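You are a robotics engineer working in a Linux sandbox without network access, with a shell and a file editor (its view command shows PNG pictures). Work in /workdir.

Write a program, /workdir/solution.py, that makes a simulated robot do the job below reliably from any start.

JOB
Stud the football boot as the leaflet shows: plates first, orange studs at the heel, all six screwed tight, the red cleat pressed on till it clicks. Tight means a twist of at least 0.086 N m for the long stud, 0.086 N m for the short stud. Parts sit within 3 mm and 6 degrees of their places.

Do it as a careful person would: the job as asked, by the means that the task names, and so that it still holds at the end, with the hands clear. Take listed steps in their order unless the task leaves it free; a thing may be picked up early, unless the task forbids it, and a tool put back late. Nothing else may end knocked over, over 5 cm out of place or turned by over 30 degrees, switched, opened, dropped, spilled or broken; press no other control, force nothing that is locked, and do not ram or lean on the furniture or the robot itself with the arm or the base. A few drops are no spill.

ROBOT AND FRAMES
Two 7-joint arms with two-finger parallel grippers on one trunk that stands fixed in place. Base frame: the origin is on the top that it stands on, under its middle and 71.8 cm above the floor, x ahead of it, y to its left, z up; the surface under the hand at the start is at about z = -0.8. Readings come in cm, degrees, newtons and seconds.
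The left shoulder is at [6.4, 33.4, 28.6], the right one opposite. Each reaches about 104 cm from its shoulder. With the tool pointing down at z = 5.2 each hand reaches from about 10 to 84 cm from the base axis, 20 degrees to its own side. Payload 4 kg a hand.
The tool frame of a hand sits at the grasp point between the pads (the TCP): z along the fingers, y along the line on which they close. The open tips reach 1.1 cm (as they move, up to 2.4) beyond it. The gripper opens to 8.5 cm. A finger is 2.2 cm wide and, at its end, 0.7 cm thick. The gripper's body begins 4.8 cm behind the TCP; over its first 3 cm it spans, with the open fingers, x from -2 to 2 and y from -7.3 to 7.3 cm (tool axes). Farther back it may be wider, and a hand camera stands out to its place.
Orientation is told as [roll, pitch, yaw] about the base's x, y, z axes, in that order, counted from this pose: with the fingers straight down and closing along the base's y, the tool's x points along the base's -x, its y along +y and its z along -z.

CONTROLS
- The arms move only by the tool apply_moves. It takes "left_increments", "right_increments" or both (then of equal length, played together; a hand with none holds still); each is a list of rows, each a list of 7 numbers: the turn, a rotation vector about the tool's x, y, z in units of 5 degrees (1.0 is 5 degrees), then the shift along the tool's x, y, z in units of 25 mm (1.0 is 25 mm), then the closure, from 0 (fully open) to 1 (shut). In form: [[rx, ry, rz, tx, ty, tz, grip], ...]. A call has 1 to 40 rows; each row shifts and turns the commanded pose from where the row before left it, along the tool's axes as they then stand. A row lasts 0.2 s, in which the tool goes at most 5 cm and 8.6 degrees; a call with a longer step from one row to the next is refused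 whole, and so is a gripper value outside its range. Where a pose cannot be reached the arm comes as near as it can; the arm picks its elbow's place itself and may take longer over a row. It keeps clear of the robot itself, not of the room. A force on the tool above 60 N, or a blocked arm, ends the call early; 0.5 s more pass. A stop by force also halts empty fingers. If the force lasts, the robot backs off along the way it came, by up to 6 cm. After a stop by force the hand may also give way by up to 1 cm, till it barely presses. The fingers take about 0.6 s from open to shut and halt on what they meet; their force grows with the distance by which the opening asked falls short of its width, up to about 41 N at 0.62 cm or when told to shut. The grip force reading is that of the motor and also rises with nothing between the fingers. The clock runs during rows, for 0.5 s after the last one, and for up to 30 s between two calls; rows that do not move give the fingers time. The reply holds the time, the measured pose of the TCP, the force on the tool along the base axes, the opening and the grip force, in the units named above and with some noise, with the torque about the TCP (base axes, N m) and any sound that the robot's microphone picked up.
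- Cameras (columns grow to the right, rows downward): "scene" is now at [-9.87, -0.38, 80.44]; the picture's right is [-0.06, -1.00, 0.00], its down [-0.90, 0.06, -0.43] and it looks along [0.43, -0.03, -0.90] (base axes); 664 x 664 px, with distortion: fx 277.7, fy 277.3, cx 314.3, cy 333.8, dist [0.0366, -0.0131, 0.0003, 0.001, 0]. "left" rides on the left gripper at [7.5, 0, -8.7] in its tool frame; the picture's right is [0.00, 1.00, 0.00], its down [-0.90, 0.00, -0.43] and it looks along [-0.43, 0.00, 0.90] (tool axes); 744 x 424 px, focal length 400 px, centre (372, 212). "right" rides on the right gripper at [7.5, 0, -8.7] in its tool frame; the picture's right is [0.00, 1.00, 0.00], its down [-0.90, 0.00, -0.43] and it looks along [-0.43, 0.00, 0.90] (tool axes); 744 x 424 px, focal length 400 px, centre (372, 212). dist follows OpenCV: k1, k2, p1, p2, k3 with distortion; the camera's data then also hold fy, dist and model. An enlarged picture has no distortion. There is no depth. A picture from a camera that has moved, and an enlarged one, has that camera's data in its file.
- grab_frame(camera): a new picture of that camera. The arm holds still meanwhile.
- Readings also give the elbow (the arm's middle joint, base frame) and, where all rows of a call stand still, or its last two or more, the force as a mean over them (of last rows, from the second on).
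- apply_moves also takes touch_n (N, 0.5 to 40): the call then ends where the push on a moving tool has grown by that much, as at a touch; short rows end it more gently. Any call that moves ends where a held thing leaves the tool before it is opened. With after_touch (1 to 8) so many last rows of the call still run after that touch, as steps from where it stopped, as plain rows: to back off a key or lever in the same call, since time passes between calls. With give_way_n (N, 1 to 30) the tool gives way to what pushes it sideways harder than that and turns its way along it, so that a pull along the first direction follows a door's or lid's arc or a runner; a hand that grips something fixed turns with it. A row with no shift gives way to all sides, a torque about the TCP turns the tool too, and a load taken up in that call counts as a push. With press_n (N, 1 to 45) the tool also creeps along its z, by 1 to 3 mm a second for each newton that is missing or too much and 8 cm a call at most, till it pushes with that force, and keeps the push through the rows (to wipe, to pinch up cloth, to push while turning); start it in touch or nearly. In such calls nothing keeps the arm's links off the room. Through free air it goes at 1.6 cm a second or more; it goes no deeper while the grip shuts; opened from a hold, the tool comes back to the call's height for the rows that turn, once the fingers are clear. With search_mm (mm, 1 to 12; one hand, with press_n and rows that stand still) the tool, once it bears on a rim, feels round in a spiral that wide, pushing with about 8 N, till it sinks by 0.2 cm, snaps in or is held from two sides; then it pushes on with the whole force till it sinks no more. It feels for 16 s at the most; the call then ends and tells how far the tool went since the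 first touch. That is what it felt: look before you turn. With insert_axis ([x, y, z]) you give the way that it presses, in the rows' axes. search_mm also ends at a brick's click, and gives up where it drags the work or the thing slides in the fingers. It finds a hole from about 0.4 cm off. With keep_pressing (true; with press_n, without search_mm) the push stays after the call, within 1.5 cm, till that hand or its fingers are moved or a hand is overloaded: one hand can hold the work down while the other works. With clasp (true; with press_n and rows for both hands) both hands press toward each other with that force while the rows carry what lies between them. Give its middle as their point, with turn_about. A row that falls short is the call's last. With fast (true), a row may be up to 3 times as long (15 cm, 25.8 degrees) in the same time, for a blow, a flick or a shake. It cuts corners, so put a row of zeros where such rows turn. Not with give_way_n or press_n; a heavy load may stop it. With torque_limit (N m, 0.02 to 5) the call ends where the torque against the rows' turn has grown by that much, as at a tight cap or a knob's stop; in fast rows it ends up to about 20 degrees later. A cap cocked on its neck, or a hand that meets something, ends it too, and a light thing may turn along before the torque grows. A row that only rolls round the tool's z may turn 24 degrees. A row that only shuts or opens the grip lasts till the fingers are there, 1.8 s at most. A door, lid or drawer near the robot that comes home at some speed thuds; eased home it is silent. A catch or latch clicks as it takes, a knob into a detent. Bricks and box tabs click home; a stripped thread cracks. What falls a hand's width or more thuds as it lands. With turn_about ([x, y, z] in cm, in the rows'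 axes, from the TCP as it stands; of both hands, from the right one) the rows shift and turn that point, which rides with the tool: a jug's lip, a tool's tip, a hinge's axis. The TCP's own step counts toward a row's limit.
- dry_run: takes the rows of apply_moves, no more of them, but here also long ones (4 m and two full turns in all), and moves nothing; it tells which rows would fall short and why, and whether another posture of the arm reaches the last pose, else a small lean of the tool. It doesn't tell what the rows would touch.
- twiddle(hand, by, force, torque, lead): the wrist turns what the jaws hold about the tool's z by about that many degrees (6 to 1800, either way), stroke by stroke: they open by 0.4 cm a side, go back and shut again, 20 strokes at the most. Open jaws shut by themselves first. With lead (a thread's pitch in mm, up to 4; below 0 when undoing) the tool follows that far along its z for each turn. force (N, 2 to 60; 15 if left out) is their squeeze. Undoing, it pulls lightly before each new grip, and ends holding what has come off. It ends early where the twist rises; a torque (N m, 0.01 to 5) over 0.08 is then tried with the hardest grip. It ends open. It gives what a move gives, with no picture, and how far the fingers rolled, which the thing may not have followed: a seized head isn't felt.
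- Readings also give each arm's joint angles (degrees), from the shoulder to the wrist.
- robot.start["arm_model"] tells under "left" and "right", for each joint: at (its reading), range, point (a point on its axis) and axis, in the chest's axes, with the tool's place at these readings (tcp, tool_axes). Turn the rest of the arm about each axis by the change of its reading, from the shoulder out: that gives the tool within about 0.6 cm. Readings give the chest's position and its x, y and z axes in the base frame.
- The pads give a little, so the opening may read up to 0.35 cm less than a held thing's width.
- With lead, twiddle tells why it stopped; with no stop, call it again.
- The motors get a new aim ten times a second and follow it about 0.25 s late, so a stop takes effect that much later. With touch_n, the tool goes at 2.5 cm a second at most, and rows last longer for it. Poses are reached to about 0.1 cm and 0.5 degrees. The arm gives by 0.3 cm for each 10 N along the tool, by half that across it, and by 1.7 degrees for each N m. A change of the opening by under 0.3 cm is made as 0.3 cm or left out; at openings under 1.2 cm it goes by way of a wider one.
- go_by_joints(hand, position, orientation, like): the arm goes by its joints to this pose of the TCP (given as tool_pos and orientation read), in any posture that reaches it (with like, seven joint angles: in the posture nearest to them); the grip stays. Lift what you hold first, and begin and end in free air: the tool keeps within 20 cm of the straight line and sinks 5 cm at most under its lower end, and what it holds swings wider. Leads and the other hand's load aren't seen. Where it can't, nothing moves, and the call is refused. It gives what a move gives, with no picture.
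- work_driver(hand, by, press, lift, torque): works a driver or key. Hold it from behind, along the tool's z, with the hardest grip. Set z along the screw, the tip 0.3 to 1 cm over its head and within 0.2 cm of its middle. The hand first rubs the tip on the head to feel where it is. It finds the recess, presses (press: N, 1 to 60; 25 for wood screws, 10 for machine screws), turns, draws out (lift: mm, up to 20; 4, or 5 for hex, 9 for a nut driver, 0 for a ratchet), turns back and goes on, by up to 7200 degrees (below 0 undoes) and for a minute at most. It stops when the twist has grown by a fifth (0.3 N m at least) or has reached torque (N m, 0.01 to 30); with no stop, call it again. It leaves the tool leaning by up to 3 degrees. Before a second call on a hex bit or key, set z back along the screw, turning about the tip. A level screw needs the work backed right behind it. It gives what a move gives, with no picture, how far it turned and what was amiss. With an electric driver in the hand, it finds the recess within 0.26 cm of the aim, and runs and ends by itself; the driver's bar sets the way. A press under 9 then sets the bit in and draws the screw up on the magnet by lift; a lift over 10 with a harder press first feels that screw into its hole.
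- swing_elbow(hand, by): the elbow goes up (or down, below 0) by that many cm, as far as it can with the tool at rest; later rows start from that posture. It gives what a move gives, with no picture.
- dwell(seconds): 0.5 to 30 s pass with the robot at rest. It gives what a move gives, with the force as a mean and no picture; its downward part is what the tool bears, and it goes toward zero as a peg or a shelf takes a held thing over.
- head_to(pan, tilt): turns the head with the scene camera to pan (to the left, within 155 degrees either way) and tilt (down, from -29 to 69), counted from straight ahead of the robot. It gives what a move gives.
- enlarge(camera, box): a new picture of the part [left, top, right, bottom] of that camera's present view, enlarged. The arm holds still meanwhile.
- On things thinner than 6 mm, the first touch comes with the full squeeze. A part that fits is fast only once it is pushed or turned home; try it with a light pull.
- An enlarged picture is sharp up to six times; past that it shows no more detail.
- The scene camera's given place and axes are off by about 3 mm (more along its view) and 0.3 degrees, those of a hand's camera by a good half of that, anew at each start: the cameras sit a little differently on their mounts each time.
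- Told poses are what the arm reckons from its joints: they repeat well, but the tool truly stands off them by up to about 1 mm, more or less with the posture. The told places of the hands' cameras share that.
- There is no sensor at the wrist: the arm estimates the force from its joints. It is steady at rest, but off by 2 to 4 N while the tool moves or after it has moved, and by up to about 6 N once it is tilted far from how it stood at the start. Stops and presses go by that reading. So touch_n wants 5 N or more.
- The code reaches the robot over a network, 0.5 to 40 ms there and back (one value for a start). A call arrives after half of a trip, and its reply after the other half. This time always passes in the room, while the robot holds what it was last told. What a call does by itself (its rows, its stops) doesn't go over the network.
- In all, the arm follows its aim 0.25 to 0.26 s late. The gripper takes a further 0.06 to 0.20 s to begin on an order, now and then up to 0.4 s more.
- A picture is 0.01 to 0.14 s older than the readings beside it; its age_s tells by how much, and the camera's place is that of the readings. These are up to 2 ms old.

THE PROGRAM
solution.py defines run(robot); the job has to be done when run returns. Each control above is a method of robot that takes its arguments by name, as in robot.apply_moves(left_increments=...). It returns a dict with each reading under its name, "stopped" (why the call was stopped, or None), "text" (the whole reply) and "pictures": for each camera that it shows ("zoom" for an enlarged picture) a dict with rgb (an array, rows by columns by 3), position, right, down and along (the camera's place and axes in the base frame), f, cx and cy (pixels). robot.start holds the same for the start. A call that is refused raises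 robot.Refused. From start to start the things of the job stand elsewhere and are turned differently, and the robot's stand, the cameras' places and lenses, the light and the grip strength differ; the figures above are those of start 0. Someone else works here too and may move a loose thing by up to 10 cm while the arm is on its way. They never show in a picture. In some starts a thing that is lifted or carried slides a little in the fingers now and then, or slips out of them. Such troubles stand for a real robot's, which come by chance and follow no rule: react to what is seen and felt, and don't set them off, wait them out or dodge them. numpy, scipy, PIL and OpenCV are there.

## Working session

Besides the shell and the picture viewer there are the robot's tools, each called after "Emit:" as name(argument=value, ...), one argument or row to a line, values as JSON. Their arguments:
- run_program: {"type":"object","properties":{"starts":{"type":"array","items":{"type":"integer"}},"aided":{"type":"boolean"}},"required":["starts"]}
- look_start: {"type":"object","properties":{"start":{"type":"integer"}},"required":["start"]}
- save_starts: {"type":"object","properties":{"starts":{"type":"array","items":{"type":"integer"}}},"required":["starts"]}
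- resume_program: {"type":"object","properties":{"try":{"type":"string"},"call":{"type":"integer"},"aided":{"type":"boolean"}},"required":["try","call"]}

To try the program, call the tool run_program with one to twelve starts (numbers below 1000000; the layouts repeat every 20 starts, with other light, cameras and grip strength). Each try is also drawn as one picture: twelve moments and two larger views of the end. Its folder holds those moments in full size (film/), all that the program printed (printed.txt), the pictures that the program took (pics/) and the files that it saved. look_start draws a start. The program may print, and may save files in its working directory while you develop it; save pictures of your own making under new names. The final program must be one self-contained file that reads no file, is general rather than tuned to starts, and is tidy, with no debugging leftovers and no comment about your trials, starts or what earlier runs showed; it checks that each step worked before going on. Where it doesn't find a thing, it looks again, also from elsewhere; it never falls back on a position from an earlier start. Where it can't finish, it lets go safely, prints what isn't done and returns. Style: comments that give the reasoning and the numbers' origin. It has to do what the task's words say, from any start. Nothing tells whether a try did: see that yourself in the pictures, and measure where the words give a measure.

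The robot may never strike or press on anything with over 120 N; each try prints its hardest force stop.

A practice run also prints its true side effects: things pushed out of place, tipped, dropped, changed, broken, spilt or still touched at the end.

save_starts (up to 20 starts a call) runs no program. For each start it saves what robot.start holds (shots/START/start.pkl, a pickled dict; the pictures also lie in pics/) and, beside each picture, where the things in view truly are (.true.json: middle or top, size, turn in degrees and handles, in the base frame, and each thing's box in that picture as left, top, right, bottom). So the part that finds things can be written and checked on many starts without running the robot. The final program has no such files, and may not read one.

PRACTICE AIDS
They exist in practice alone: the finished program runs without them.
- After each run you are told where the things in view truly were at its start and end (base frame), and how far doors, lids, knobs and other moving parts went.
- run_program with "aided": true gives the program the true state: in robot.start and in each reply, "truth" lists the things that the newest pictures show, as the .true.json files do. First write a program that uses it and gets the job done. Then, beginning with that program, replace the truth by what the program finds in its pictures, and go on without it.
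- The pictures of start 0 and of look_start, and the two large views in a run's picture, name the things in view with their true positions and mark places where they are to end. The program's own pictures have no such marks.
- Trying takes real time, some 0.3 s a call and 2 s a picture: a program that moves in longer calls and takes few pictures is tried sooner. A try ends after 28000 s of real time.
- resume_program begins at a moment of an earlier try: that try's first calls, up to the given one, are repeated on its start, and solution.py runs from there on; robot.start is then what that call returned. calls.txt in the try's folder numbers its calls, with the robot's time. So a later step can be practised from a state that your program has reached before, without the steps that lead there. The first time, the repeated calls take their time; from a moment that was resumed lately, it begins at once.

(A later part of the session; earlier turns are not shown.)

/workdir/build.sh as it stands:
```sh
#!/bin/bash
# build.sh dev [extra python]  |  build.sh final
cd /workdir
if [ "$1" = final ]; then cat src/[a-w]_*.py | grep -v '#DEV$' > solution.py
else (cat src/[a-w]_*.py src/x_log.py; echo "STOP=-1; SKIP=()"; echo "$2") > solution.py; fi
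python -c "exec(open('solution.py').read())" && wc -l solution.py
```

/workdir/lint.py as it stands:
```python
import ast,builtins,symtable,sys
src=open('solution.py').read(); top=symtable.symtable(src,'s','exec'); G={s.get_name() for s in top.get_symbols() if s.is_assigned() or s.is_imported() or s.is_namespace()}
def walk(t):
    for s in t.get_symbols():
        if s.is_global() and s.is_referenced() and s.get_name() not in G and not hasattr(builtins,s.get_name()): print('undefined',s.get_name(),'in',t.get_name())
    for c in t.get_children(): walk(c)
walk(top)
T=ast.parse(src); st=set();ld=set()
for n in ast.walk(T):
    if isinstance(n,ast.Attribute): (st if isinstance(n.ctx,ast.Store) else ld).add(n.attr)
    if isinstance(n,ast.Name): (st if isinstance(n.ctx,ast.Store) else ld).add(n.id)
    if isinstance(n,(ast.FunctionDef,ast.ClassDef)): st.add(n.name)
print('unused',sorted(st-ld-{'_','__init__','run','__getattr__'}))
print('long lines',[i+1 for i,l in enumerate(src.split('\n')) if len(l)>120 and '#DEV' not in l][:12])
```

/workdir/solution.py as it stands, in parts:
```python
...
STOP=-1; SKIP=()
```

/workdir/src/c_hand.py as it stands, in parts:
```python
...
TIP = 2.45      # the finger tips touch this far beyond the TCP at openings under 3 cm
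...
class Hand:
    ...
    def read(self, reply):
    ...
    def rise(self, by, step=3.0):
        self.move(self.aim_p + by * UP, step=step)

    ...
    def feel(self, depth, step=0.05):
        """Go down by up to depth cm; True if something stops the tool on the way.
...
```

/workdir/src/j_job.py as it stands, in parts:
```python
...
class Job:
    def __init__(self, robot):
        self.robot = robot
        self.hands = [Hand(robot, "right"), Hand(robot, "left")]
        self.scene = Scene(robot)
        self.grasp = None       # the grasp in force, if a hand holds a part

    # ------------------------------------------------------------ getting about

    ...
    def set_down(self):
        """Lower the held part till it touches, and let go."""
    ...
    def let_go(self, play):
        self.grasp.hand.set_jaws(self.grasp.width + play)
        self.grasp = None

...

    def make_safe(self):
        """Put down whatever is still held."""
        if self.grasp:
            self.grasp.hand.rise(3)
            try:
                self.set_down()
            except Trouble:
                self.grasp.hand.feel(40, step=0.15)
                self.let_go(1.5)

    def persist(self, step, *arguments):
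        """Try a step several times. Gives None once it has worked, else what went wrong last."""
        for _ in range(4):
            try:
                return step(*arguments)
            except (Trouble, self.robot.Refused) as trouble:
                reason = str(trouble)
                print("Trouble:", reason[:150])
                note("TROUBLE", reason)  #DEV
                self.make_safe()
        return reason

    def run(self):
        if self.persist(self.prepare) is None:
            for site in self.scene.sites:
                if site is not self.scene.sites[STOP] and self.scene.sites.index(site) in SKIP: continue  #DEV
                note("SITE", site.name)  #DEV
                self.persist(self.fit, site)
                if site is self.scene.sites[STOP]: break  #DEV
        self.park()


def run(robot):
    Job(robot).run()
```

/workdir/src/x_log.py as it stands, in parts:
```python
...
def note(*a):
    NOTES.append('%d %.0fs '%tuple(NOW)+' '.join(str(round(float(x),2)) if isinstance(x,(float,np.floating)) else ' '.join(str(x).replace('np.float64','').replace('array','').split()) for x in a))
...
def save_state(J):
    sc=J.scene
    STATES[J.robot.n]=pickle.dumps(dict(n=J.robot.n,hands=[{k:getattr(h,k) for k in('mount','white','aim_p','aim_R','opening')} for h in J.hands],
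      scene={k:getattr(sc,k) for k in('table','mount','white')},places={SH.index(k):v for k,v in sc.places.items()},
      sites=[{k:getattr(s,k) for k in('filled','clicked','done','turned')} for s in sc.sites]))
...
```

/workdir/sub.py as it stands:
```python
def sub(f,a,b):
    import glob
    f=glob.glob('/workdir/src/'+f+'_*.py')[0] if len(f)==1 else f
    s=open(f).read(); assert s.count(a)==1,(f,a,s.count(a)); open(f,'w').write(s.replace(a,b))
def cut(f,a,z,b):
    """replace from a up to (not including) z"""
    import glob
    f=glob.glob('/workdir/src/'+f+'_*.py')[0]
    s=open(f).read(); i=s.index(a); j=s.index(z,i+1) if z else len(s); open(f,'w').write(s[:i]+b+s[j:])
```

```bash
cd /workdir && sed -i "s/for k in('mount','white','aim_p','aim_R','opening')/for k in('mount','white','aim_p','aim_R','opening','sole')/" src/x_log.py && ./build.sh dev && cat src/d_things.py src/f_scene.py src/g_plan.py
```

```text
1953 solution.py


# ---------------------------------------------------------------- the things, measured in cm

def slab(outline, bottom, top):
    """Corners of a flat solid from the (x, half width) pairs of its outline."""
    return np.array([[x, side * y, z] for x, y in outline for side in (-1, 1) for z in (bottom, top)])


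def placed(solids, R, t):
    return [solid @ R.T + t for solid in solids]


# The boot's frame has its origin on the sole at the cleat's peg, and x toward the toe.
SOLE_HEIGHT = 15.05
POST_HEIGHT = 1.1
PEG_HEIGHT = 0.6
PLATE_THICKNESS = 0.3
PITCH = 0.08    # of the studs' M5 thread
THREAD = 0.5    # a stud slips over its post till it is this far above the plate; the rest is thread
BEAD = 0.15     # the cleat slips over its peg till it is this far above the sole; the rest needs a push
RIB_HEIGHT = 1.1
SOLE = Shape([
    slab([(-10.5, 0.9), (-9.7, 2.4), (-7.1, 3.05), (-1.7, 2.5), (0, 1)], -0.5, 0),
    slab([(-3, 1), (-1.7, 2.5), (3.5, 3.9), (5.6, 3.9), (10.7, 3.15), (12.55, 1)], -0.5, 0),
    slab([(-11.2, 0.5), (-10.5, 1.9), (-9, 2.8), (-6, 3), (0, 2.95)], -1.1, -0.5),
    slab([(-1, 2.8), (5, 4.35), (8, 4.55), (10.5, 4.1), (12.5, 2.8), (13.7, 0.9)], -1.1, -0.5),
], spacing=0.4)
POST = lathe([(0.25, 0), (0.25, POST_HEIGHT - 0.1), (0.15, POST_HEIGHT)], 16)
PEG = lathe([(0.4, PEG_HEIGHT - 0.14), (0.4, PEG_HEIGHT - 0.09), (0.3, PEG_HEIGHT)], 16)
# Under the sole: the upper, the stand's column and its base.
BOOT_BODY = [np.vstack([slab([(-11.2, 1.5), (-9, 3), (5, 4.5), (10.5, 4.3), (13.7, 1.8)], -3.5, -0.1),
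                        slab([(-10, 2.5), (0, 2.5)], -9, -8)]),
             box([-8.8, -3.2], [-2.8, 2.8], [-SOLE_HEIGHT, -8]),
             box([-9, 11], [-6, 6], [-SOLE_HEIGHT, 1.2 - SOLE_HEIGHT])]
# An A3 sheet that leans back by 29 degrees; the origin is the middle of its foot.
LEAFLET = Shape([[[x, y, z] for x, z in ((0, 0), (14.8, 26.4), (14.9, 26.3)) for y in (-21, 21)]],
                spacing=1.0)
LEAFLET_PRINT = np.array([[x, y, z] for x, z in ((1.1, 2), (14.8, 26.4)) for y in (-21, 21)])
LEAFLET_BODY = np.vstack([LEAFLET.corners, box([19.3], [-21, 21], [0])])
BLOCK_HEIGHT = 1.2      # the plates lie ready on blocks on their board
STUD_BOARD = Shape([box([-10, 10], [-9.5, 9.5], [0, 0.8])], spacing=0.6)
PLATE_BOARD = Shape([box([-10, 10], [-7.5, 7.5], [0, 0.8])], spacing=0.6)


# Spun by `spin` from closing along a part's y, the jaws find it `width` wide between the heights in `band`.
Grip = collections.namedtuple("Grip", "spin width band")


class Kind:
    """A sort of part. Its frame has the origin under its middle.

    colour picks its pixels, see View.coloured; the limits lie halfway between the parts'
    colours and those of wood and table.
    """

    # A stud falls over from about 45 degrees; let go within 30, it comes to stand. It can also lie.
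    rights_itself, rests = 30, (0, 90, -90)

    def __init__(self, name, colour, shape, *grips):
        self.name, self.colour, self.shape, self.grips = name, colour, shape, grips
        self.height = shape.corners[:, 2].max()
        self.radius = np.linalg.norm(shape.corners[:, :2], axis=1).max()


class Plate(Kind):
    """A plate with holes at y = +-half and a rib between them; it belongs at x on the sole."""

    rights_itself, rests = 70, (0,)

    def __init__(self, name, colour, x, half):
        self.x, self.half = x, half
        solids = [box([-1.3, 1.3], [-half - 1, half + 1], [0, PLATE_THICKNESS]),
                  box([-1.3, 1.3], [-0.37, 0.37], [PLATE_THICKNESS, RIB_HEIGHT])]
        holes = [(np.array([0, y, PLATE_THICKNESS]), 0.33, 1) for y in (-half, half)]
        super().__init__(name, colour, Shape(solids, holes),
                         Grip(0, 0.8, (PLATE_THICKNESS, RIB_HEIGHT)), Grip(90, 2.6, (0, RIB_HEIGHT)))


class Stud(Kind):
    """A coloured hexagon with rounded corners under a bare metal cone."""

    def __init__(self, name, colour, collar, height):
        ring = [min(0.9, 0.83 / np.cos(np.radians(wrap(a, 60)))) * level(a)
                for corner in range(30, 360, 60) for a in (corner - 8, corner, corner + 8)]
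        solids = [np.vstack([ring, ring + collar * UP]), lathe([(0.8, collar), (0.53, height)])]
        shape = Shape(solids, [(np.zeros(3), 0.3, -1)], spacing=0.1)
        super().__init__(name, colour, shape, Grip(0, 1.7, (0, collar)))


GREEN = Plate("green plate", lambda u, v, grey: (u < -0.22) & (v > 0) & (v < -1.1 * u), 10.0, 2.1)
BLUE = Plate("blue plate", lambda u, v, grey: (u < -0.1) & (v < -0.15), 4.4, 2.7)
BLACK = Plate("black plate", lambda u, v, grey: (abs(u) < 0.09) & (abs(v) < 0.13) & (grey < 135), -7.6, 1.95)
CLEAT = Kind("red cleat", lambda u, v, grey: (u > np.minimum(0.6, 0.95 - grey / 250)) & (v > -0.03) & (v < 0.7 * u - 0.05),
             Shape([lathe([(1.1, 0), (1.1, 0.85), (0.55, 1.6)], 32)], [(np.zeros(3), 0.42, -1)]),
             Grip(0, 2.2, (0, 0.85)))
LONG = Stud("long stud", lambda u, v, grey: (v > 0.5) & (u > 0.2 + 0.14 * v) & (u < 0.45 + 0.3 * v), 1.2, 2.0)
SHORT = Stud("short stud", lambda u, v, grey: (v > 0.38 + u) & (u > 0) & (u < 0.17 + 0.15 * v), 0.84, 1.5)


# ---------------------------------------------------------------- the table and what is on it

WORK_MIDDLE, WORK_SPAN = np.array([32.0, 0, 0]), (24, 50)   # what the hands can reach, either way
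ARCH = np.array([-3.8, 0, 0])   # a stretch of the sole that stays bare


class Site:
    """The place of one part in the boot's frame. filled: the part is there; done: it is also fast."""

    def __init__(self, name, kind, at, plate=None):
        self.name, self.kind, self.at, self.plate = name, kind, np.array(at, float), plate
        self.filled = self.clicked = self.done = False
        self.turned = 0.0

    @property
    def to_go(self):
        """How far a stud should still be above its seat, by the degrees that it has been turned."""
        return max(THREAD - self.turned * PITCH / 360, 0) if self.plate else 0

    @property
    def part(self):
        return Part(self.kind, np.eye(3), self.at + self.to_go * UP)


def leaflet_sites():
    """The leaflet's steps in its order: the plates, the cleat, the long studs, the short ones."""
    sites = [Site(plate.name, plate, (plate.x, 0, 0)) for plate in (GREEN, BLUE, BLACK)]
    sites.append(Site(CLEAT.name, CLEAT, (0, 0, 0)))
    for stud, plate in ((LONG, BLACK), (SHORT, BLUE), (SHORT, GREEN)):
        sites += [Site(f"{which} {stud.name} on the {plate.name}", stud,
                       (plate.x, side * plate.half, PLATE_THICKNESS), plate)
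                  for which, side in (("first", -1), ("second", 1))]
    return sites


class Scene:
    """Where the boot, the leaflet, the two boards and the loose parts were last seen."""

    def __init__(self, robot):
        self.robot, self.sites = robot, leaflet_sites()
        self.table = -0.5       # near the robot's own stand, until a finger has felt the sole
        self.places = {}        # shape: x, y, z, heading
        self.loose = []         # (kind, spot) of the patches of colour that may be parts
        self.false = []         # (kind, spot) of those that were something else when seen from near
        self.mount, self.white, self.head, self.views = np.zeros(6), None, None, []

    @property
    def boot(self):
        return self.places[SOLE]

    def pose(self, shape):
        return turn(UP, self.places[shape][3]), self.places[shape][:3]

    def on_boot(self, points):
        R, t = self.pose(SOLE)
        return points @ R.T + t

    def fitted(self):
        return [site.part for site in self.sites if site.filled]

    def pins(self):
        """As much of the posts and the peg as is still bare."""
        pins = [PEG] + [POST + [site.at[0], site.at[1], 0] for site in self.sites if site.plate]
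        for part in self.fitted():
            if isinstance(part.kind, Plate):
                pins = [np.maximum(pin, [-99, -99, PLATE_THICKNESS]) if abs(pin[0, 0] - part.t[0]) < 1 else pin
                        for pin in pins]
            else:
                pins = [pin for pin in pins if np.linalg.norm(pin[0] - part.t) > 1.5]
        return pins

    def set_sole(self, z):
        change = z - SOLE_HEIGHT - self.table
        self.table += change
        self.places = {shape: x + [0, 0, change, 0] for shape, x in self.places.items()}

    def white_in(self, view):
        """The colour in which the view shows the white sole."""
        pixels = view.project(self.on_boot(box(np.arange(-5, 3.0), [-1, 1], [0])))
        return np.median(view.sample(view.smooth, pixels), axis=0)

    def turn_head(self, pan, tilt):
        self.robot.head_to(pan=pan, tilt=tilt)
        self.head = View(self.robot.grab_frame(camera="scene")["pictures"]["scene"])

    def look(self, at, across):
        middle, half = self.head.project(at), across / 2 * self.head.scale(at)
        middle = np.clip(middle, half, len(self.head.free) - half)
        window = np.round(np.r_[middle - half, middle + half]).astype(int).tolist()
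        picture = self.robot.enlarge(camera="scene", box=window)["pictures"]["zoom"]
        return View(picture, self.mount, np.ones(3) if self.white is None else self.white)

    def find(self, view, shape, headings, step=0.7):
        """Look for a large thing where it last was, then everywhere. Tells whether it was found."""
        z = self.table + (SOLE_HEIGHT if shape is SOLE else 0)
        searches = [(grid(at_height(WORK_MIDDLE, z), WORK_SPAN, step), headings)]
        if shape in self.places:
            last = self.places[shape]
            searches.insert(0, (grid(last, 2 * step, step), last[3] + np.array([-3, 0, 3])))
        best, most = None, 0
        for places, angles in searches:
            x, share = locate_upright(view, shape, places, angles, step)
            if share > most:
                best, most = x, share
            # The sole's outline is modelled more roughly than the straight edges of the others.
            if most > (0.5 if shape is SOLE else 0.68):
                break
        note("find", len(shape.points), best, most)  #DEV
        if most > 0.4:
            self.places[shape] = best
        return most > 0.4

    def survey(self):
        """Look over the table with the head; the arms must be out of the way."""
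        large = {SOLE: range(0, 360, 4), LEAFLET: range(-60, 61, 2),
                 STUD_BOARD: range(0, 180, 3), PLATE_BOARD: range(0, 180, 3)}
        for pan, tilt in ((0, 62), (-20, 52), (20, 68)):
            if pan or self.head is None:
                self.turn_head(pan, tilt)
            view = self.look(WORK_MIDDLE + [4, 0, 0], 118)
            for shape in list(large):
                if self.find(view, shape, large[shape]):
                    del large[shape]
                    view.paint(view.free, placed(shape.solids, *self.pose(shape)), 0, 2)
            if not large:
                break
        if SOLE in large:
            raise Trouble("the boot is not to be seen")
        if self.white is None:
            self.white = self.white_in(view)
        self.views = [self.look(WORK_MIDDLE + [0, y, 0], 58) for y in (-23, 23)]
        self.loose = []
        for view in self.views:
            self.spot_parts(view)

    def spot_parts(self, view):
        """Add what may be loose parts. The leaflet's drawings, the blue boot and fitted parts are none."""
        boot = self.pose(SOLE)
        covered = view.paint(np.zeros_like(view.free), placed(BOOT_BODY[:1], *boot))
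        if LEAFLET in self.places:
            view.paint(covered, placed([LEAFLET_PRINT], *self.pose(LEAFLET)))
        view.paint(covered, placed(SOLE.solids, *boot), 0)
        for part in self.fitted():
            view.paint(covered, placed(part.solids, *boot), 1, 0.5 * view.scale(boot[1]))
        view.free &= 1 - covered
        for kind in dict.fromkeys(site.kind for site in self.sites if not site.filled):
            pixels = [centroid(mask) for mask in patches(view, kind, self.table)]
            if kind is BLACK:
                pixels = self.dark_plates(view)
            for spot in (spot for pixel in pixels for spot in self.spots_at(view, pixel, kind)):
                known = [at for other, at in self.loose + self.false if other is kind]
                if (np.abs(spot - WORK_MIDDLE)[:2] < np.add(WORK_SPAN, 8)).all() \
                        and all(np.linalg.norm(spot - at) > 1.5 * kind.radius for at in known):
                    self.loose.append((kind, spot))

    def dark_plates(self, view):
        """The table's glare has the black plate's colour too, so that one is told by its outline."""
        rows, columns = view.free.shape
        middle = view.on_level([columns / 2, rows / 2], self.table + 1.5)
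        places = plate_places(view, BLACK, grid(middle, 30, 0.25))
        for kind, spot in self.false:
            if kind is BLACK:
                places = places[np.linalg.norm(places - view.on_level(view.project(spot), middle[2]), axis=1) > 4]
        if len(places) == 0:
            return []
        return [view.project(search_edges(view, BLACK.shape, places, range(0, 180, 6), 0.25)[:3] + 0.4 * UP)]

    def spots_at(self, view, pixel, kind):
        """Where a part seen at that pixel may have its middle: on the sole, on a board or on the table."""
        for shape in (SOLE, STUD_BOARD, PLATE_BOARD):
            if shape in self.places:
                R, t = self.pose(shape)
                top = shape.corners[:, 2].max()
                lift = BLOCK_HEIGHT if shape is PLATE_BOARD and isinstance(kind, Plate) else 0.5 * (shape is SOLE)
                spot = view.on_level(pixel, t[2] + top + lift + 0.5)
                outside = distance(shape.planes, at_height((spot - t) @ R, top)[None])[0]
                if outside < (0.8 if shape is SOLE else 0.01):
                    yield spot
                if outside < 0.01:
                    return
        yield view.on_level(pixel, self.table + 0.7)

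    def likely_spots(self, kind):
        """The spots that may be parts of that kind, those nearest to their board first."""
        home = self.places.get(PLATE_BOARD if isinstance(kind, Plate) else STUD_BOARD, self.boot)[:3]
        return sorted((spot for other, spot in self.loose if other is kind),
                      key=lambda spot: np.linalg.norm(spot - home))

    def single_out(self, spot, part):
        """Take a measured part off the list of things in the way.

        The head's camera is off by some millimetres, but by the same for the part as for its
        surroundings: shifting those along tells how much room there truly is beside it.
        """
        self.loose = [(kind, at) for kind, at in self.loose
                      if at is not spot and np.linalg.norm((at - part.middle)[:2]) > part.kind.radius + 0.3]
        view = max(self.views, key=lambda view: cv2.countNonZero(part.mask(view)))
        seen = view.coloured(part.kind.colour) & view.paint(np.zeros_like(view.free), part.solids, 1, view.scale(spot))
        expected = part.mask(view)
        if part.kind is BLACK or not 0.4 < cv2.countNonZero(seen) / (cv2.countNonZero(expected) + 1) < 1.6:
            return
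        shift = view.on_level(centroid(expected), part.middle[2]) - view.on_level(centroid(seen), part.middle[2])
        note("head shift", shift)  #DEV
        self.places = {shape: x if shape is SOLE else x + np.r_[shift, 0] for shape, x in self.places.items()}
        self.loose = [(kind, at + shift) for kind, at in self.loose]

    def pin_boot(self, view, sole):
        """Fix the boot's place from near, given the sole's height. Tells whether that worked.

        The search goes by its whole look, the fit by the posts and the parts that are fast.
        Those parts have some play, so the bare posts have the last word.
        """
        self.set_sole(sole)
        pins, last = self.pins(), self.boot
        parts = [solid for site in self.sites if site.done for solid in site.part.solids]
        whole, marks = Shape(SOLE.solids[:2] + pins + parts, spacing=0.25), Shape(pins + parts, spacing=0.1)
        x = search_edges(view, whole, grid(last, 1.5, 0.15), last[3] + np.arange(-4, 5), 0.15)
        x = search_edges(view, marks, grid(x, 0.3, 0.06), x[3] + np.arange(-1, 1.1, 0.5), 0.06)
        x, (share,) = fit_edges([(view, marks, upright)], x, [0.3, 0.3, FIXED, 0.7], [0.15, 0.1, 0.08, 0.08])
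        rough = x  #DEV
        if pins:
            x, _ = fit_edges([(view, Shape(pins, spacing=0.08), upright)], x, [0.04, 0.04, FIXED, 0.15], [0.08, 0.06])
        note("pin", x, x - last, x - rough, share)  #DEV
        if share > 0.35:
            self.places[SOLE] = x
        return share > 0.35

    def obstacles(self):
        return Obstacles(self)


# ---------------------------------------------------------------- planning grasps

# The head's pole with its foot, and the feet of the arms.
ROBOT_BODY = [box([-8, 8], [-5, 5], [0, 16]), box([-14, 3], [-4, 4], [0, 90])] \
    + [lathe([(6.5, 0), (6.5, 36)], 8) + [6.4, y, 0] for y in (-33.4, 33.4)]
FOREARM = 7.0   # its radius, with some room


class Obstacles:
    """What a hand has to keep clear of. It may come close to the floors, on which the parts lie."""

    def __init__(self, scene):
        self.table = scene.table
        boards = [placed([shape.solids[0] * [1.01, 1.01, 1]], *scene.pose(shape))[0]
                  for shape in (STUD_BOARD, PLATE_BOARD) if shape in scene.places]
        boot = placed(BOOT_BODY + [solid for part in scene.fitted() for solid in part.solids]
                      + [bounds(pin) for pin in scene.pins()], *scene.pose(SOLE))
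        things = [bounds(solid) if len(solid) > 40 else solid for solid in boot]
        if LEAFLET in scene.places:
            things += placed([LEAFLET_BODY], *scene.pose(LEAFLET))
        parts = [lathe([(kind.radius + 0.2, -0.5), (kind.radius + 0.2, kind.height - 0.3)], 8) + spot
                 for kind, spot in scene.loose]
        self.floors, self.large, parts = ([planes_of(solid) for solid in solids]
                                          for solids in (boards, things + ROBOT_BODY, parts))
        self.things = self.large + parts

    def room(self, p, R, opening, lifts=(0,)):
        """The hand's least distance from the floors and from the things, at the pose and above it."""
        points = hand_points(opening) @ R.T + p
        floor = min([points[:, 2].min() - self.table] + [distance([planes], points).min() for planes in self.floors])
        room = np.inf
        for lift in lifts:
            if min(floor + 0.1, room) > 0:
                room = min(room, distance(self.things, points + lift * UP).min())
        return floor, room

    def posture(self, hand, p, R):
        """The posture for a pose, if the arm can come straight down to it with its forearm clear."""
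        q = hand.chain.posture(p, R)
        if hand.chain.lifted(q, p, R, CRUISE) is None:
            return None
        joints = hand.chain.forward(q)[2]
        return q if distance(self.things, np.linspace(joints[3], joints[5], 10)).min() > FOREARM else None

    def in_sight(self, spot, eye):
        line = spot + np.outer(np.arange(3, 30, 0.5), unit(eye - spot))
        return distance(self.large, line).min() > 1.2


def bounds(solid):
    return box(*zip(solid.min(0), solid.max(0)))


WAY_DOWN = (0, 2, 4, 7, 10, 14, 19)     # heights at which a hand's way down to a pose is checked
# Leaning so that the camera goes low, the hand meets the table at 47 degrees; the other way at 69.
LEAN_LIMITS = (-40, 60)


class Hold:
    """A way to hold a part: the tool's pose in its frame, before any spin about the part's axis.

    The fingers lean by `lean` about the closing line, and the band that they press lies `offset`
    beside the pads' middle. In a direct hold, which puts the part on the boot, their tips end
    0.1 cm above the band's foot. In any other they reach `depth` past its middle, and the part is
    set down first, turned to `rest`: 0 for standing, or +-90 for lying where the hand cannot
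    lean far enough to stand it up.
    """

    def __init__(self, kind, grip, lean, offset, depth=None):
        self.grip, self.lean, self.direct = grip, lean, depth is None
        self.R = turn(UP, grip.spin) @ leaning(lean)
        self.t = np.mean(grip.band) * UP + self.R @ [offset, 0, (depth or 0) - TIP]
        fingers = np.vstack(placed(finger_solids(grip.width), self.R, self.t))
        if self.direct:
            self.t[2] += grip.band[0] + 0.1 - fingers[:, 2].min()
            self.worth = 20 - abs(lean) / 10 - grip.spin / 90
            return
        band = box(np.linspace(-0.33, 0.33, 5), [0], np.linspace(*grip.band, 9)) @ turn(UP, -grip.spin)
        x, _, z = ((band - self.t) @ self.R).T
        # The pads' faces end 0.08 cm short of the tips, in corners rounded by 0.32; 0.07 are left for errors.
        inside = np.hypot(np.maximum(abs(x) - 0.78, 0), np.maximum(z - TIP + 0.4, 0)) < 0.25
        covered = inside.mean() * np.ptp(grip.band)
        self.worth = -np.inf
        for rest in kind.rests if covered > 0.25 else ():
            set_lean = np.clip(wrap(lean - rest), *LEAN_LIMITS)
            tipping = abs(wrap(lean - rest - set_lean)) / kind.rights_itself
            up = (leaning(set_lean) @ self.R.T)[2]
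            drop = max((kind.shape.corners @ up).min() - (fingers @ up).min() + 0.04, 0)
            worth = ((0 if rest else 8) + 8 * min(covered, 0.55) - 5 * tipping - 5 * drop
                     - abs(set_lean) / 60 - abs(offset))
            if tipping <= 1 and drop < 0.45 and worth > self.worth:
                self.worth, self.rest, self.set_lean, self.drop = worth, rest, set_lean, drop


@functools.lru_cache(maxsize=None)
def holds_of(kind):
    """The usable holds, best first. A leaning pad holds with its lower corner."""
    holds = [Hold(kind, grip, lean, np.clip(lean / 40, -0.5, 0.5))
             for grip in kind.grips for lean in range(-30, 31, 10)]
    holds += [Hold(kind, grip, lean, offset, depth) for grip in kind.grips for lean in range(-180, 180, 10)
              for offset in (0, -0.4, 0.4, -0.7, 0.7) for depth in (0.65, 0.45, 0.3, 0.15)]
    return sorted((hold for hold in holds if hold.worth > -np.inf), key=lambda hold: -hold.worth)


class Grasp:
    """A hold on a part as it lies, spun about the part's axis, with the jaws `play` wider than the part.

    release is the tool's pose for putting the part down again, at first where it lay.
    """

    def __init__(self, part, hold, spin, play):
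        self.part, self.hold, self.hand = part, hold, None
        self.width, self.opening = hold.grip.width, hold.grip.width + play
        frame = part.R
        if not isinstance(part.kind, Plate):
            # Count the spin from a level closing line, which meets a lying stud's flats squarely.
            y = unit(np.cross(UP, frame[:, 2])) if 1 < part.tilt < 179 else frame[:, 1]
            frame = np.c_[np.cross(y, frame[:, 2]), y, frame[:, 2]]
        self.frame = frame @ turn(UP, spin)
        self.release = self.p, self.R = part.t + self.frame @ hold.t, self.frame @ hold.R


def plan_grasp(obstacles, part, hands, liking=lambda hand, grasp: 0):
    """The best grasp that one of the hands (the first preferred) can get at, or None."""
    best, most = None, -np.inf
    spins = (0, 180) if isinstance(part.kind, Plate) else range(0, 360, 15)
    postures = {}
    for hold in holds_of(part.kind):
        if hold.worth <= most:
            break
        for spin, play in itertools.product(spins, (1.0, 0.55)):
            grasp = Grasp(part, hold, spin, play)
            lean = np.degrees(np.arccos(np.clip(-grasp.R[2, 2], -1, 1)))
            worth = hold.worth - lean / 60 - 2 * abs(grasp.R[2, 1]) - 3 * (1 - play)
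            if lean > 62 or abs(grasp.R[2, 1]) > 0.6 or worth <= most:
                continue
            floor, room = obstacles.room(grasp.p, grasp.R, grasp.opening, WAY_DOWN)
            if floor < (-0.1 if hold.direct and part.tilt < 1 else 0) or room < 0.1:
                continue
            worth -= 15 * max(0.08 - floor, 0) + max(2 - room, 0) + 8 * max(0.5 - room, 0)
            # The farther hand has to work close by the other arm.
            for hand, mark in zip(hands, (0, 6)):
                if worth - mark <= most:
                    continue
                key = hand.name, hold.grip, hold.lean, spin
                if key not in postures:
                    postures[key] = obstacles.posture(hand, grasp.p, grasp.R)
                if postures[key] is not None:
                    total = worth - mark - strain(hand, postures[key]) + liking(hand, grasp)
                    if total > most:
                        best, most, grasp.hand, grasp.worth = grasp, total, hand, total
    return best


def strain(hand, q):
    """A mark against postures near the joints' limits, or with the elbow or wrist turned aside."""
    return max(12 - hand.chain.slack(q), 0) / 4 + abs(q[2]) / 30 + abs(q[4]) / 150 + abs(q[6]) / 400 + 2 * (q[5] < 0)


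def plan_set_down(scene, obstacles, grasp, hands):
    """The tool's pose that sets the held part down where it can be taken better, or None.

    The places on offer are the stud board and, as second choice, the bare table along the boot.
    """
    hand, hold, kind = grasp.hand, grasp.hold, grasp.part.kind
    spots = scene.on_boot(box([-6, -2, 2, 6], [-13, 13], [-SOLE_HEIGHT]))
    if STUD_BOARD in scene.places:
        spots = np.vstack([spots, *placed([grid(STUD_BOARD.corners.max(0) * UP, 6, 3)], *scene.pose(STUD_BOARD))])
    space = np.minimum(distance(obstacles.things, spots + UP), 6)
    options = []
    for spot, free in zip(spots, space):
        for heading in range(0, 360, 20) if free > kind.radius + 1.2 else ():
            R = turn(UP, heading) @ leaning(hold.set_lean)
            part = Part(kind, R @ hold.R.T, np.zeros(3))
            lowest = min(np.vstack(part.solids), key=lambda corner: corner[2])
            p = spot + part.R @ hold.t - at_height(part.middle, lowest[2] - hold.drop)
            floor, room = obstacles.room(p, R, grasp.width + 1.5, WAY_DOWN)
            q = obstacles.posture(hand, p, R) if floor > -0.05 and room > 0.7 else None
            if q is not None:
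                resting = Part(kind, turn(UP, heading) @ leaning(hold.lean - hold.rest) @ hold.R.T, np.zeros(3))
                resting = resting.shifted(spot - at_height(resting.middle, np.vstack(resting.solids)[:, 2].min()))
                worth = min(room, 3) + min(free, 4) / 2 - strain(hand, q) + 3 * (spot[2] - scene.table)
                options.append((worth, p, R, resting))
    best, most = None, -np.inf
    options.sort(key=lambda option: -option[0])
    for worth, p, R, resting in options[:30:5] if hold.rest else options[:3]:
        then = plan_grasp(obstacles, resting, sorted(hands, key=lambda hand: hand.reach(resting.t)))
        if then and worth + then.worth > most:
            best, most = (p, R), worth + then.worth
    return best
```

```bash
cd /workdir && cat src/e_parts.py; nproc
```

```text
# ---------------------------------------------------------------- finding parts in pictures

class Part:
    """A part of some kind with its axes R and its origin t."""

    def __init__(self, kind, R, t):
        self.kind, self.R, self.t = kind, R, t
        self.middle = t + R[:, 2] * kind.height / 2
        self.tilt = float(np.degrees(np.arccos(np.clip(R[2, 2], -1, 1))))
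        self.solids = placed(kind.shape.solids, R, t)

    def moved(self, R, t):
        return Part(self.kind, R @ self.R, R @ self.t + t)

    def turned(self, rotation):
        """The part turned about its middle by a rotation in its own axes."""
        R = self.R @ rotation
        return Part(self.kind, R, self.middle - R[:, 2] * self.kind.height / 2)

    def shifted(self, by):
        return Part(self.kind, self.R, self.t + by)

    def mask(self, view):
        """Where the view should show the part's colour."""
        mask = np.zeros_like(view.free)
        if not isinstance(self.kind, Stud):
            return view.paint(mask, self.solids) & view.free
        view.paint(mask, self.solids[:1])
        if (view.eye - self.middle) @ self.R[:, 2] > 0:
            view.paint(mask, self.solids[1:], 0)
        return mask & view.free


def centroid(mask):
    moments = cv2.moments(mask, True)
    return np.array([moments["m10"], moments["m01"]]) / max(moments["m00"], 1)


def overlap(a, b):
    return cv2.countNonZero(a & b) / max(cv2.countNonZero(a | b), 1)


def patches(view, kind, z):
    """Masks of the patches of the kind's colour that, lying at height z, are about its size.

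    The clearest comes first. A standing stud shows only a thin ring of colour, which may fall
    into pieces, so a patch is a disc with much more of the colour than the ring around it.
    """
    mask = view.coloured(kind.colour)
    radius = 1.3 * kind.radius * view.scale(view.on_level(np.array(mask.shape[::-1]) / 2, z))
    away = np.hypot(*np.mgrid[-int(2 * radius):int(2 * radius) + 1, -int(2 * radius):int(2 * radius) + 1]) / radius
    kernel = np.where(away < 1, 1 - 0.3 * away ** 2, -1.0 * (away < 2)) / (np.pi * radius ** 2)
    worth = cv2.filter2D(mask.astype(np.float32), -1, kernel, borderType=cv2.BORDER_CONSTANT)
    while worth.max() > 0.03:
        peak = cv2.minMaxLoc(worth)[3]
        cv2.circle(worth, peak, int(1.5 * radius), 0, -1)
        yield mask & cv2.circle(np.zeros_like(mask), peak, int(radius), 1, -1)


def fit_part(views, guess, spread, reaches, axes=np.eye(3)):
    """Fit a part to the views. spread: three shifts along axes, three turns about its own axes.

    Gives the part and the least share of its edges that a view bears out.
    """
    def pose(x):
        R = guess.R @ turn_by([x[3], x[4], 0]) @ turn_by(x[5] * UP)
        return R, guess.middle + axes @ x[:3] - R[:, 2] * guess.kind.height / 2

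    def locate(x, view):
        R, t = pose(x)
        return view.R.T @ R, view.R.T @ (t - view.eye)

    # A hexagon repeats after 60 degrees, so one of two starts is within 15 degrees of it.
    fits = [fit_edges([(view, guess.kind.shape, locate) for view in views], [0] * 5 + [spin], spread, reaches)
            for spin in ((0, 30) if isinstance(guess.kind, Stud) else (0,))]
    x, shares = max(fits, key=lambda fit: np.nan_to_num(fit[1]).sum())
    return Part(guess.kind, *pose(x)), np.nan_to_num(shares).min()


def fit_held(view, guess, tool):
    """Fit a part that is held between the fingers and may have slid down in them."""
    def fitted(slide):
        spread = [0.05 + 0.2 * slide, 0.03, 0.1, FIXED, FIXED, 20 if isinstance(guess.kind, Stud) else FIXED]
        part, share = fit_part([view], guess.shifted(-slide * UP), spread, [0.2, 0.12, 0.07, 0.07], tool)
        return part, share, share + overlap(part.mask(view), seen) - 0.1 * slide

    seen = view.coloured(guess.kind.colour) & view.paint(np.zeros_like(view.free), guess.solids, 1, view.scale(guess.t))
    return max(map(fitted, (0, 0.3, 0.6, 0.9)), key=lambda fit: fit[2])[:2]


def colour_share(view, part):
    """How much of what should have the part's colour does have it."""
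    mask = part.mask(view)
    return cv2.countNonZero(mask & view.coloured(part.kind.colour)) / max(cv2.countNonZero(mask), 1)


def stray_edges(view, part):
    """Length (cm) of the clear edges on the part's coloured faces that its shape does not explain."""
    R, t = view.R.T @ part.R, view.R.T @ (part.t - view.eye)
    scale, shape = view.scale(part.t), part.kind.shape
    rest = part.mask(view)
    for pixel in view.pixels(shape.points[shape.edges(-R.T @ t)] @ R.T + t):
        cv2.circle(rest, np.round(pixel).astype(int).tolist(), int(0.16 * scale), 0, -1)
    return cv2.countNonZero(cv2.Canny(view.smooth.astype(np.uint8), 35, 70) & rest) / scale


def plate_places(view, kind, places):
    """Those of the places around which the view mostly shows the plate's colour."""
    size = int(1.8 * view.scale(places.mean(0)))
    share = cv2.blur(view.coloured(kind.colour).astype(np.float32), (size, size))
    pixels = view.project(places)
    return places[view.shows(pixels) & (view.sample(share, pixels) > 0.5)]


def measure_plate(views, kind, near):
    """The plate near that point as two views show it, or None."""
    found = []
    for view in views:
        places = plate_places(view, kind, grid(near, 3.5, 0.15))
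        if len(places) == 0:
            return None
        found.append(search_edges(view, kind.shape, places, range(-180, 0, 4), 0.15))
    t = meeting_point(views, [view.project(x[:3]) for view, x in zip(views, found)])
    part, _ = fit_part(views, Part(kind, turn(UP, found[0][3]), t), [1, 1, 1, 10, 10, 10], [0.4, 0.3, 0.2, 0.1])
    return finish(views, part)


def measure_round(views, kind, near):
    """The stud or cleat near that point as two views show it, however it lies, or None."""
    masks = [min(patches(view, kind, near[2]), default=None,
                 key=lambda mask: np.linalg.norm(centroid(mask) - view.project(near))) for view in views]
    if any(mask is None for mask in masks):
        return None
    seen = [centroid(mask) for mask in masks]
    standing = Part(kind, np.eye(3), meeting_point(views, seen) - UP * kind.height / 2)
    guesses = []
    for tilt in range(0, 181, 15):
        for heading in np.linspace(0, 360, int(20 * np.sin(np.radians(tilt))) + 1, endpoint=False):
            part = standing.turned(turn(level(heading), tilt))
            pixels = [view.project(part.middle) + at - centroid(part.mask(view)) for view, at in zip(views, seen)]
            guesses.append(part.shifted(meeting_point(views, pixels) - part.middle))

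    def match(part):
        return np.mean([overlap(part.mask(view), mask) for view, mask in zip(views, masks)])

    # The outlines alone leave some poses in doubt: fit standing, upside down and the best others.
    chosen = [guesses[0], guesses[-1]]
    for part in sorted(guesses, key=match, reverse=True):
        if len(chosen) < 7 and all(part.R[:, 2] @ other.R[:, 2] < 0.9 for other in chosen):
            chosen.append(part)
    def fitted(part):
        return fit_part(views, part, [0.5, 0.5, 0.5, 15, 15, 30], [0.25, 0.2, 0.15, 0.1, 0.07])

    def worth(fit):
        part, share = fit
        return share + match(part) - 0.05 * sum(stray_edges(view, part) for view in views) + 0.1 * (part.tilt < 8)

    # Turned over about its collar, a part keeps most of its outline: try the best two that way as well.
    fits = sorted(map(fitted, chosen), key=worth)
    fits += [fitted(part.turned(FINGERS_DOWN).shifted(part.R[:, 2] * (kind.grips[0].band[1] - kind.height)))
             for part, _ in fits[-2:]]
    note(sorted([(round(worth((p, s)), 2), round(p.tilt)) for p, s in fits])[::-1][:4])  #DEV
    return finish(views, max(fits, key=worth)[0])


def finish(views, part):
    """Fit finely, taking a nearly upright part to stand flat. None if the views show something else."""
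    lean = 5.0
    if part.tilt < 8:
        part, lean = part.turned(part.R.T @ turn(UP, heading_of(part.R[:, 0]))), FIXED
    part, share = fit_part(views, part, [0.3, 0.3, 0.3, lean, lean, 20], [0.15, 0.1, 0.07, 0.07])
    note(part.kind.name, part.middle, part.tilt, share, min(colour_share(view, part) for view in views))  #DEV
    return part if share > 0.2 and min(colour_share(view, part) for view in views) > 0.3 else None
2
```

```bash
cd /workdir && cat > e4.py <<'EOF'
from sub import *
s=open('src/j_job.py').read()
i=s.index("    def make_safe(self):")
s=s[:i]+'''    def make_safe(self):
        """Put down whatever is still held: where it came from, or else on what is under it."""
        if self.grasp:
            hand = self.grasp.hand
            hand.rise(3)
            try:
                self.set_down()
            except self.troubles:
                hand.feel(hand.p[2] - TIP - self.scene.table, step=0.08)
                self.let_go(1.5)

    # ------------------------------------------------------------ the whole job

    def persist(self, step, *arguments):
        """Try a step several times. Gives None once it has worked, else what went wrong last."""
        for _ in range(4):
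            try:
                self.make_safe()
                return step(*arguments)
            except self.troubles as trouble:
                reason = str(trouble)
                print("Trouble:", reason[:150])  #DEV
                note("TROUBLE", reason)  #DEV
        return reason

    def run(self):
        sites = self.scene.sites
        unprepared = self.persist(self.prepare)
        reasons = dict.fromkeys(sites, unprepared or "its plate is missing")
        plates = {site.kind: site for site in sites if isinstance(site.kind, Plate)}
        for _, step in itertools.groupby(sites, lambda site: type(site.kind)):
            # Each step gets a second round, since taking one part away may have made room at another.
            for site in list(step) * 2:
                if sites.index(site) in SKIP or 0 <= STOP < sites.index(site): continue  #DEV
                if not (unprepared or site.done or site.plate and not plates[site.plate].done):
                    note("SITE", site.name)  #DEV
                    reasons[site] = self.persist(self.fit, site)
        unparked = self.persist(self.park)
        for site in sites:
            if sites.index(site) in SKIP or 0 <= STOP < sites.index(site): continue  #DEV
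            if not site.done:
                print(f"Not done: the {site.name} ({reasons[site]}).")
        if unparked:
            print(f"Not done: taking the hands away ({unparked}).")


def run(robot):
    Job(robot).run()
'''
open('src/j_job.py','w').write(s)
sub('j','''        self.grasp = None       # the grasp in force, if a hand holds a part
''','''        self.grasp = None       # the grasp in force, if a hand holds a part
        self.troubles = Trouble, robot.Refused
''')
EOF
python e4.py && ./build.sh dev && python lint.py
```

```text
1968 solution.py
unused []
long lines [765, 1908, 1911, 1914, 1925, 1929, 1931, 1941]
```

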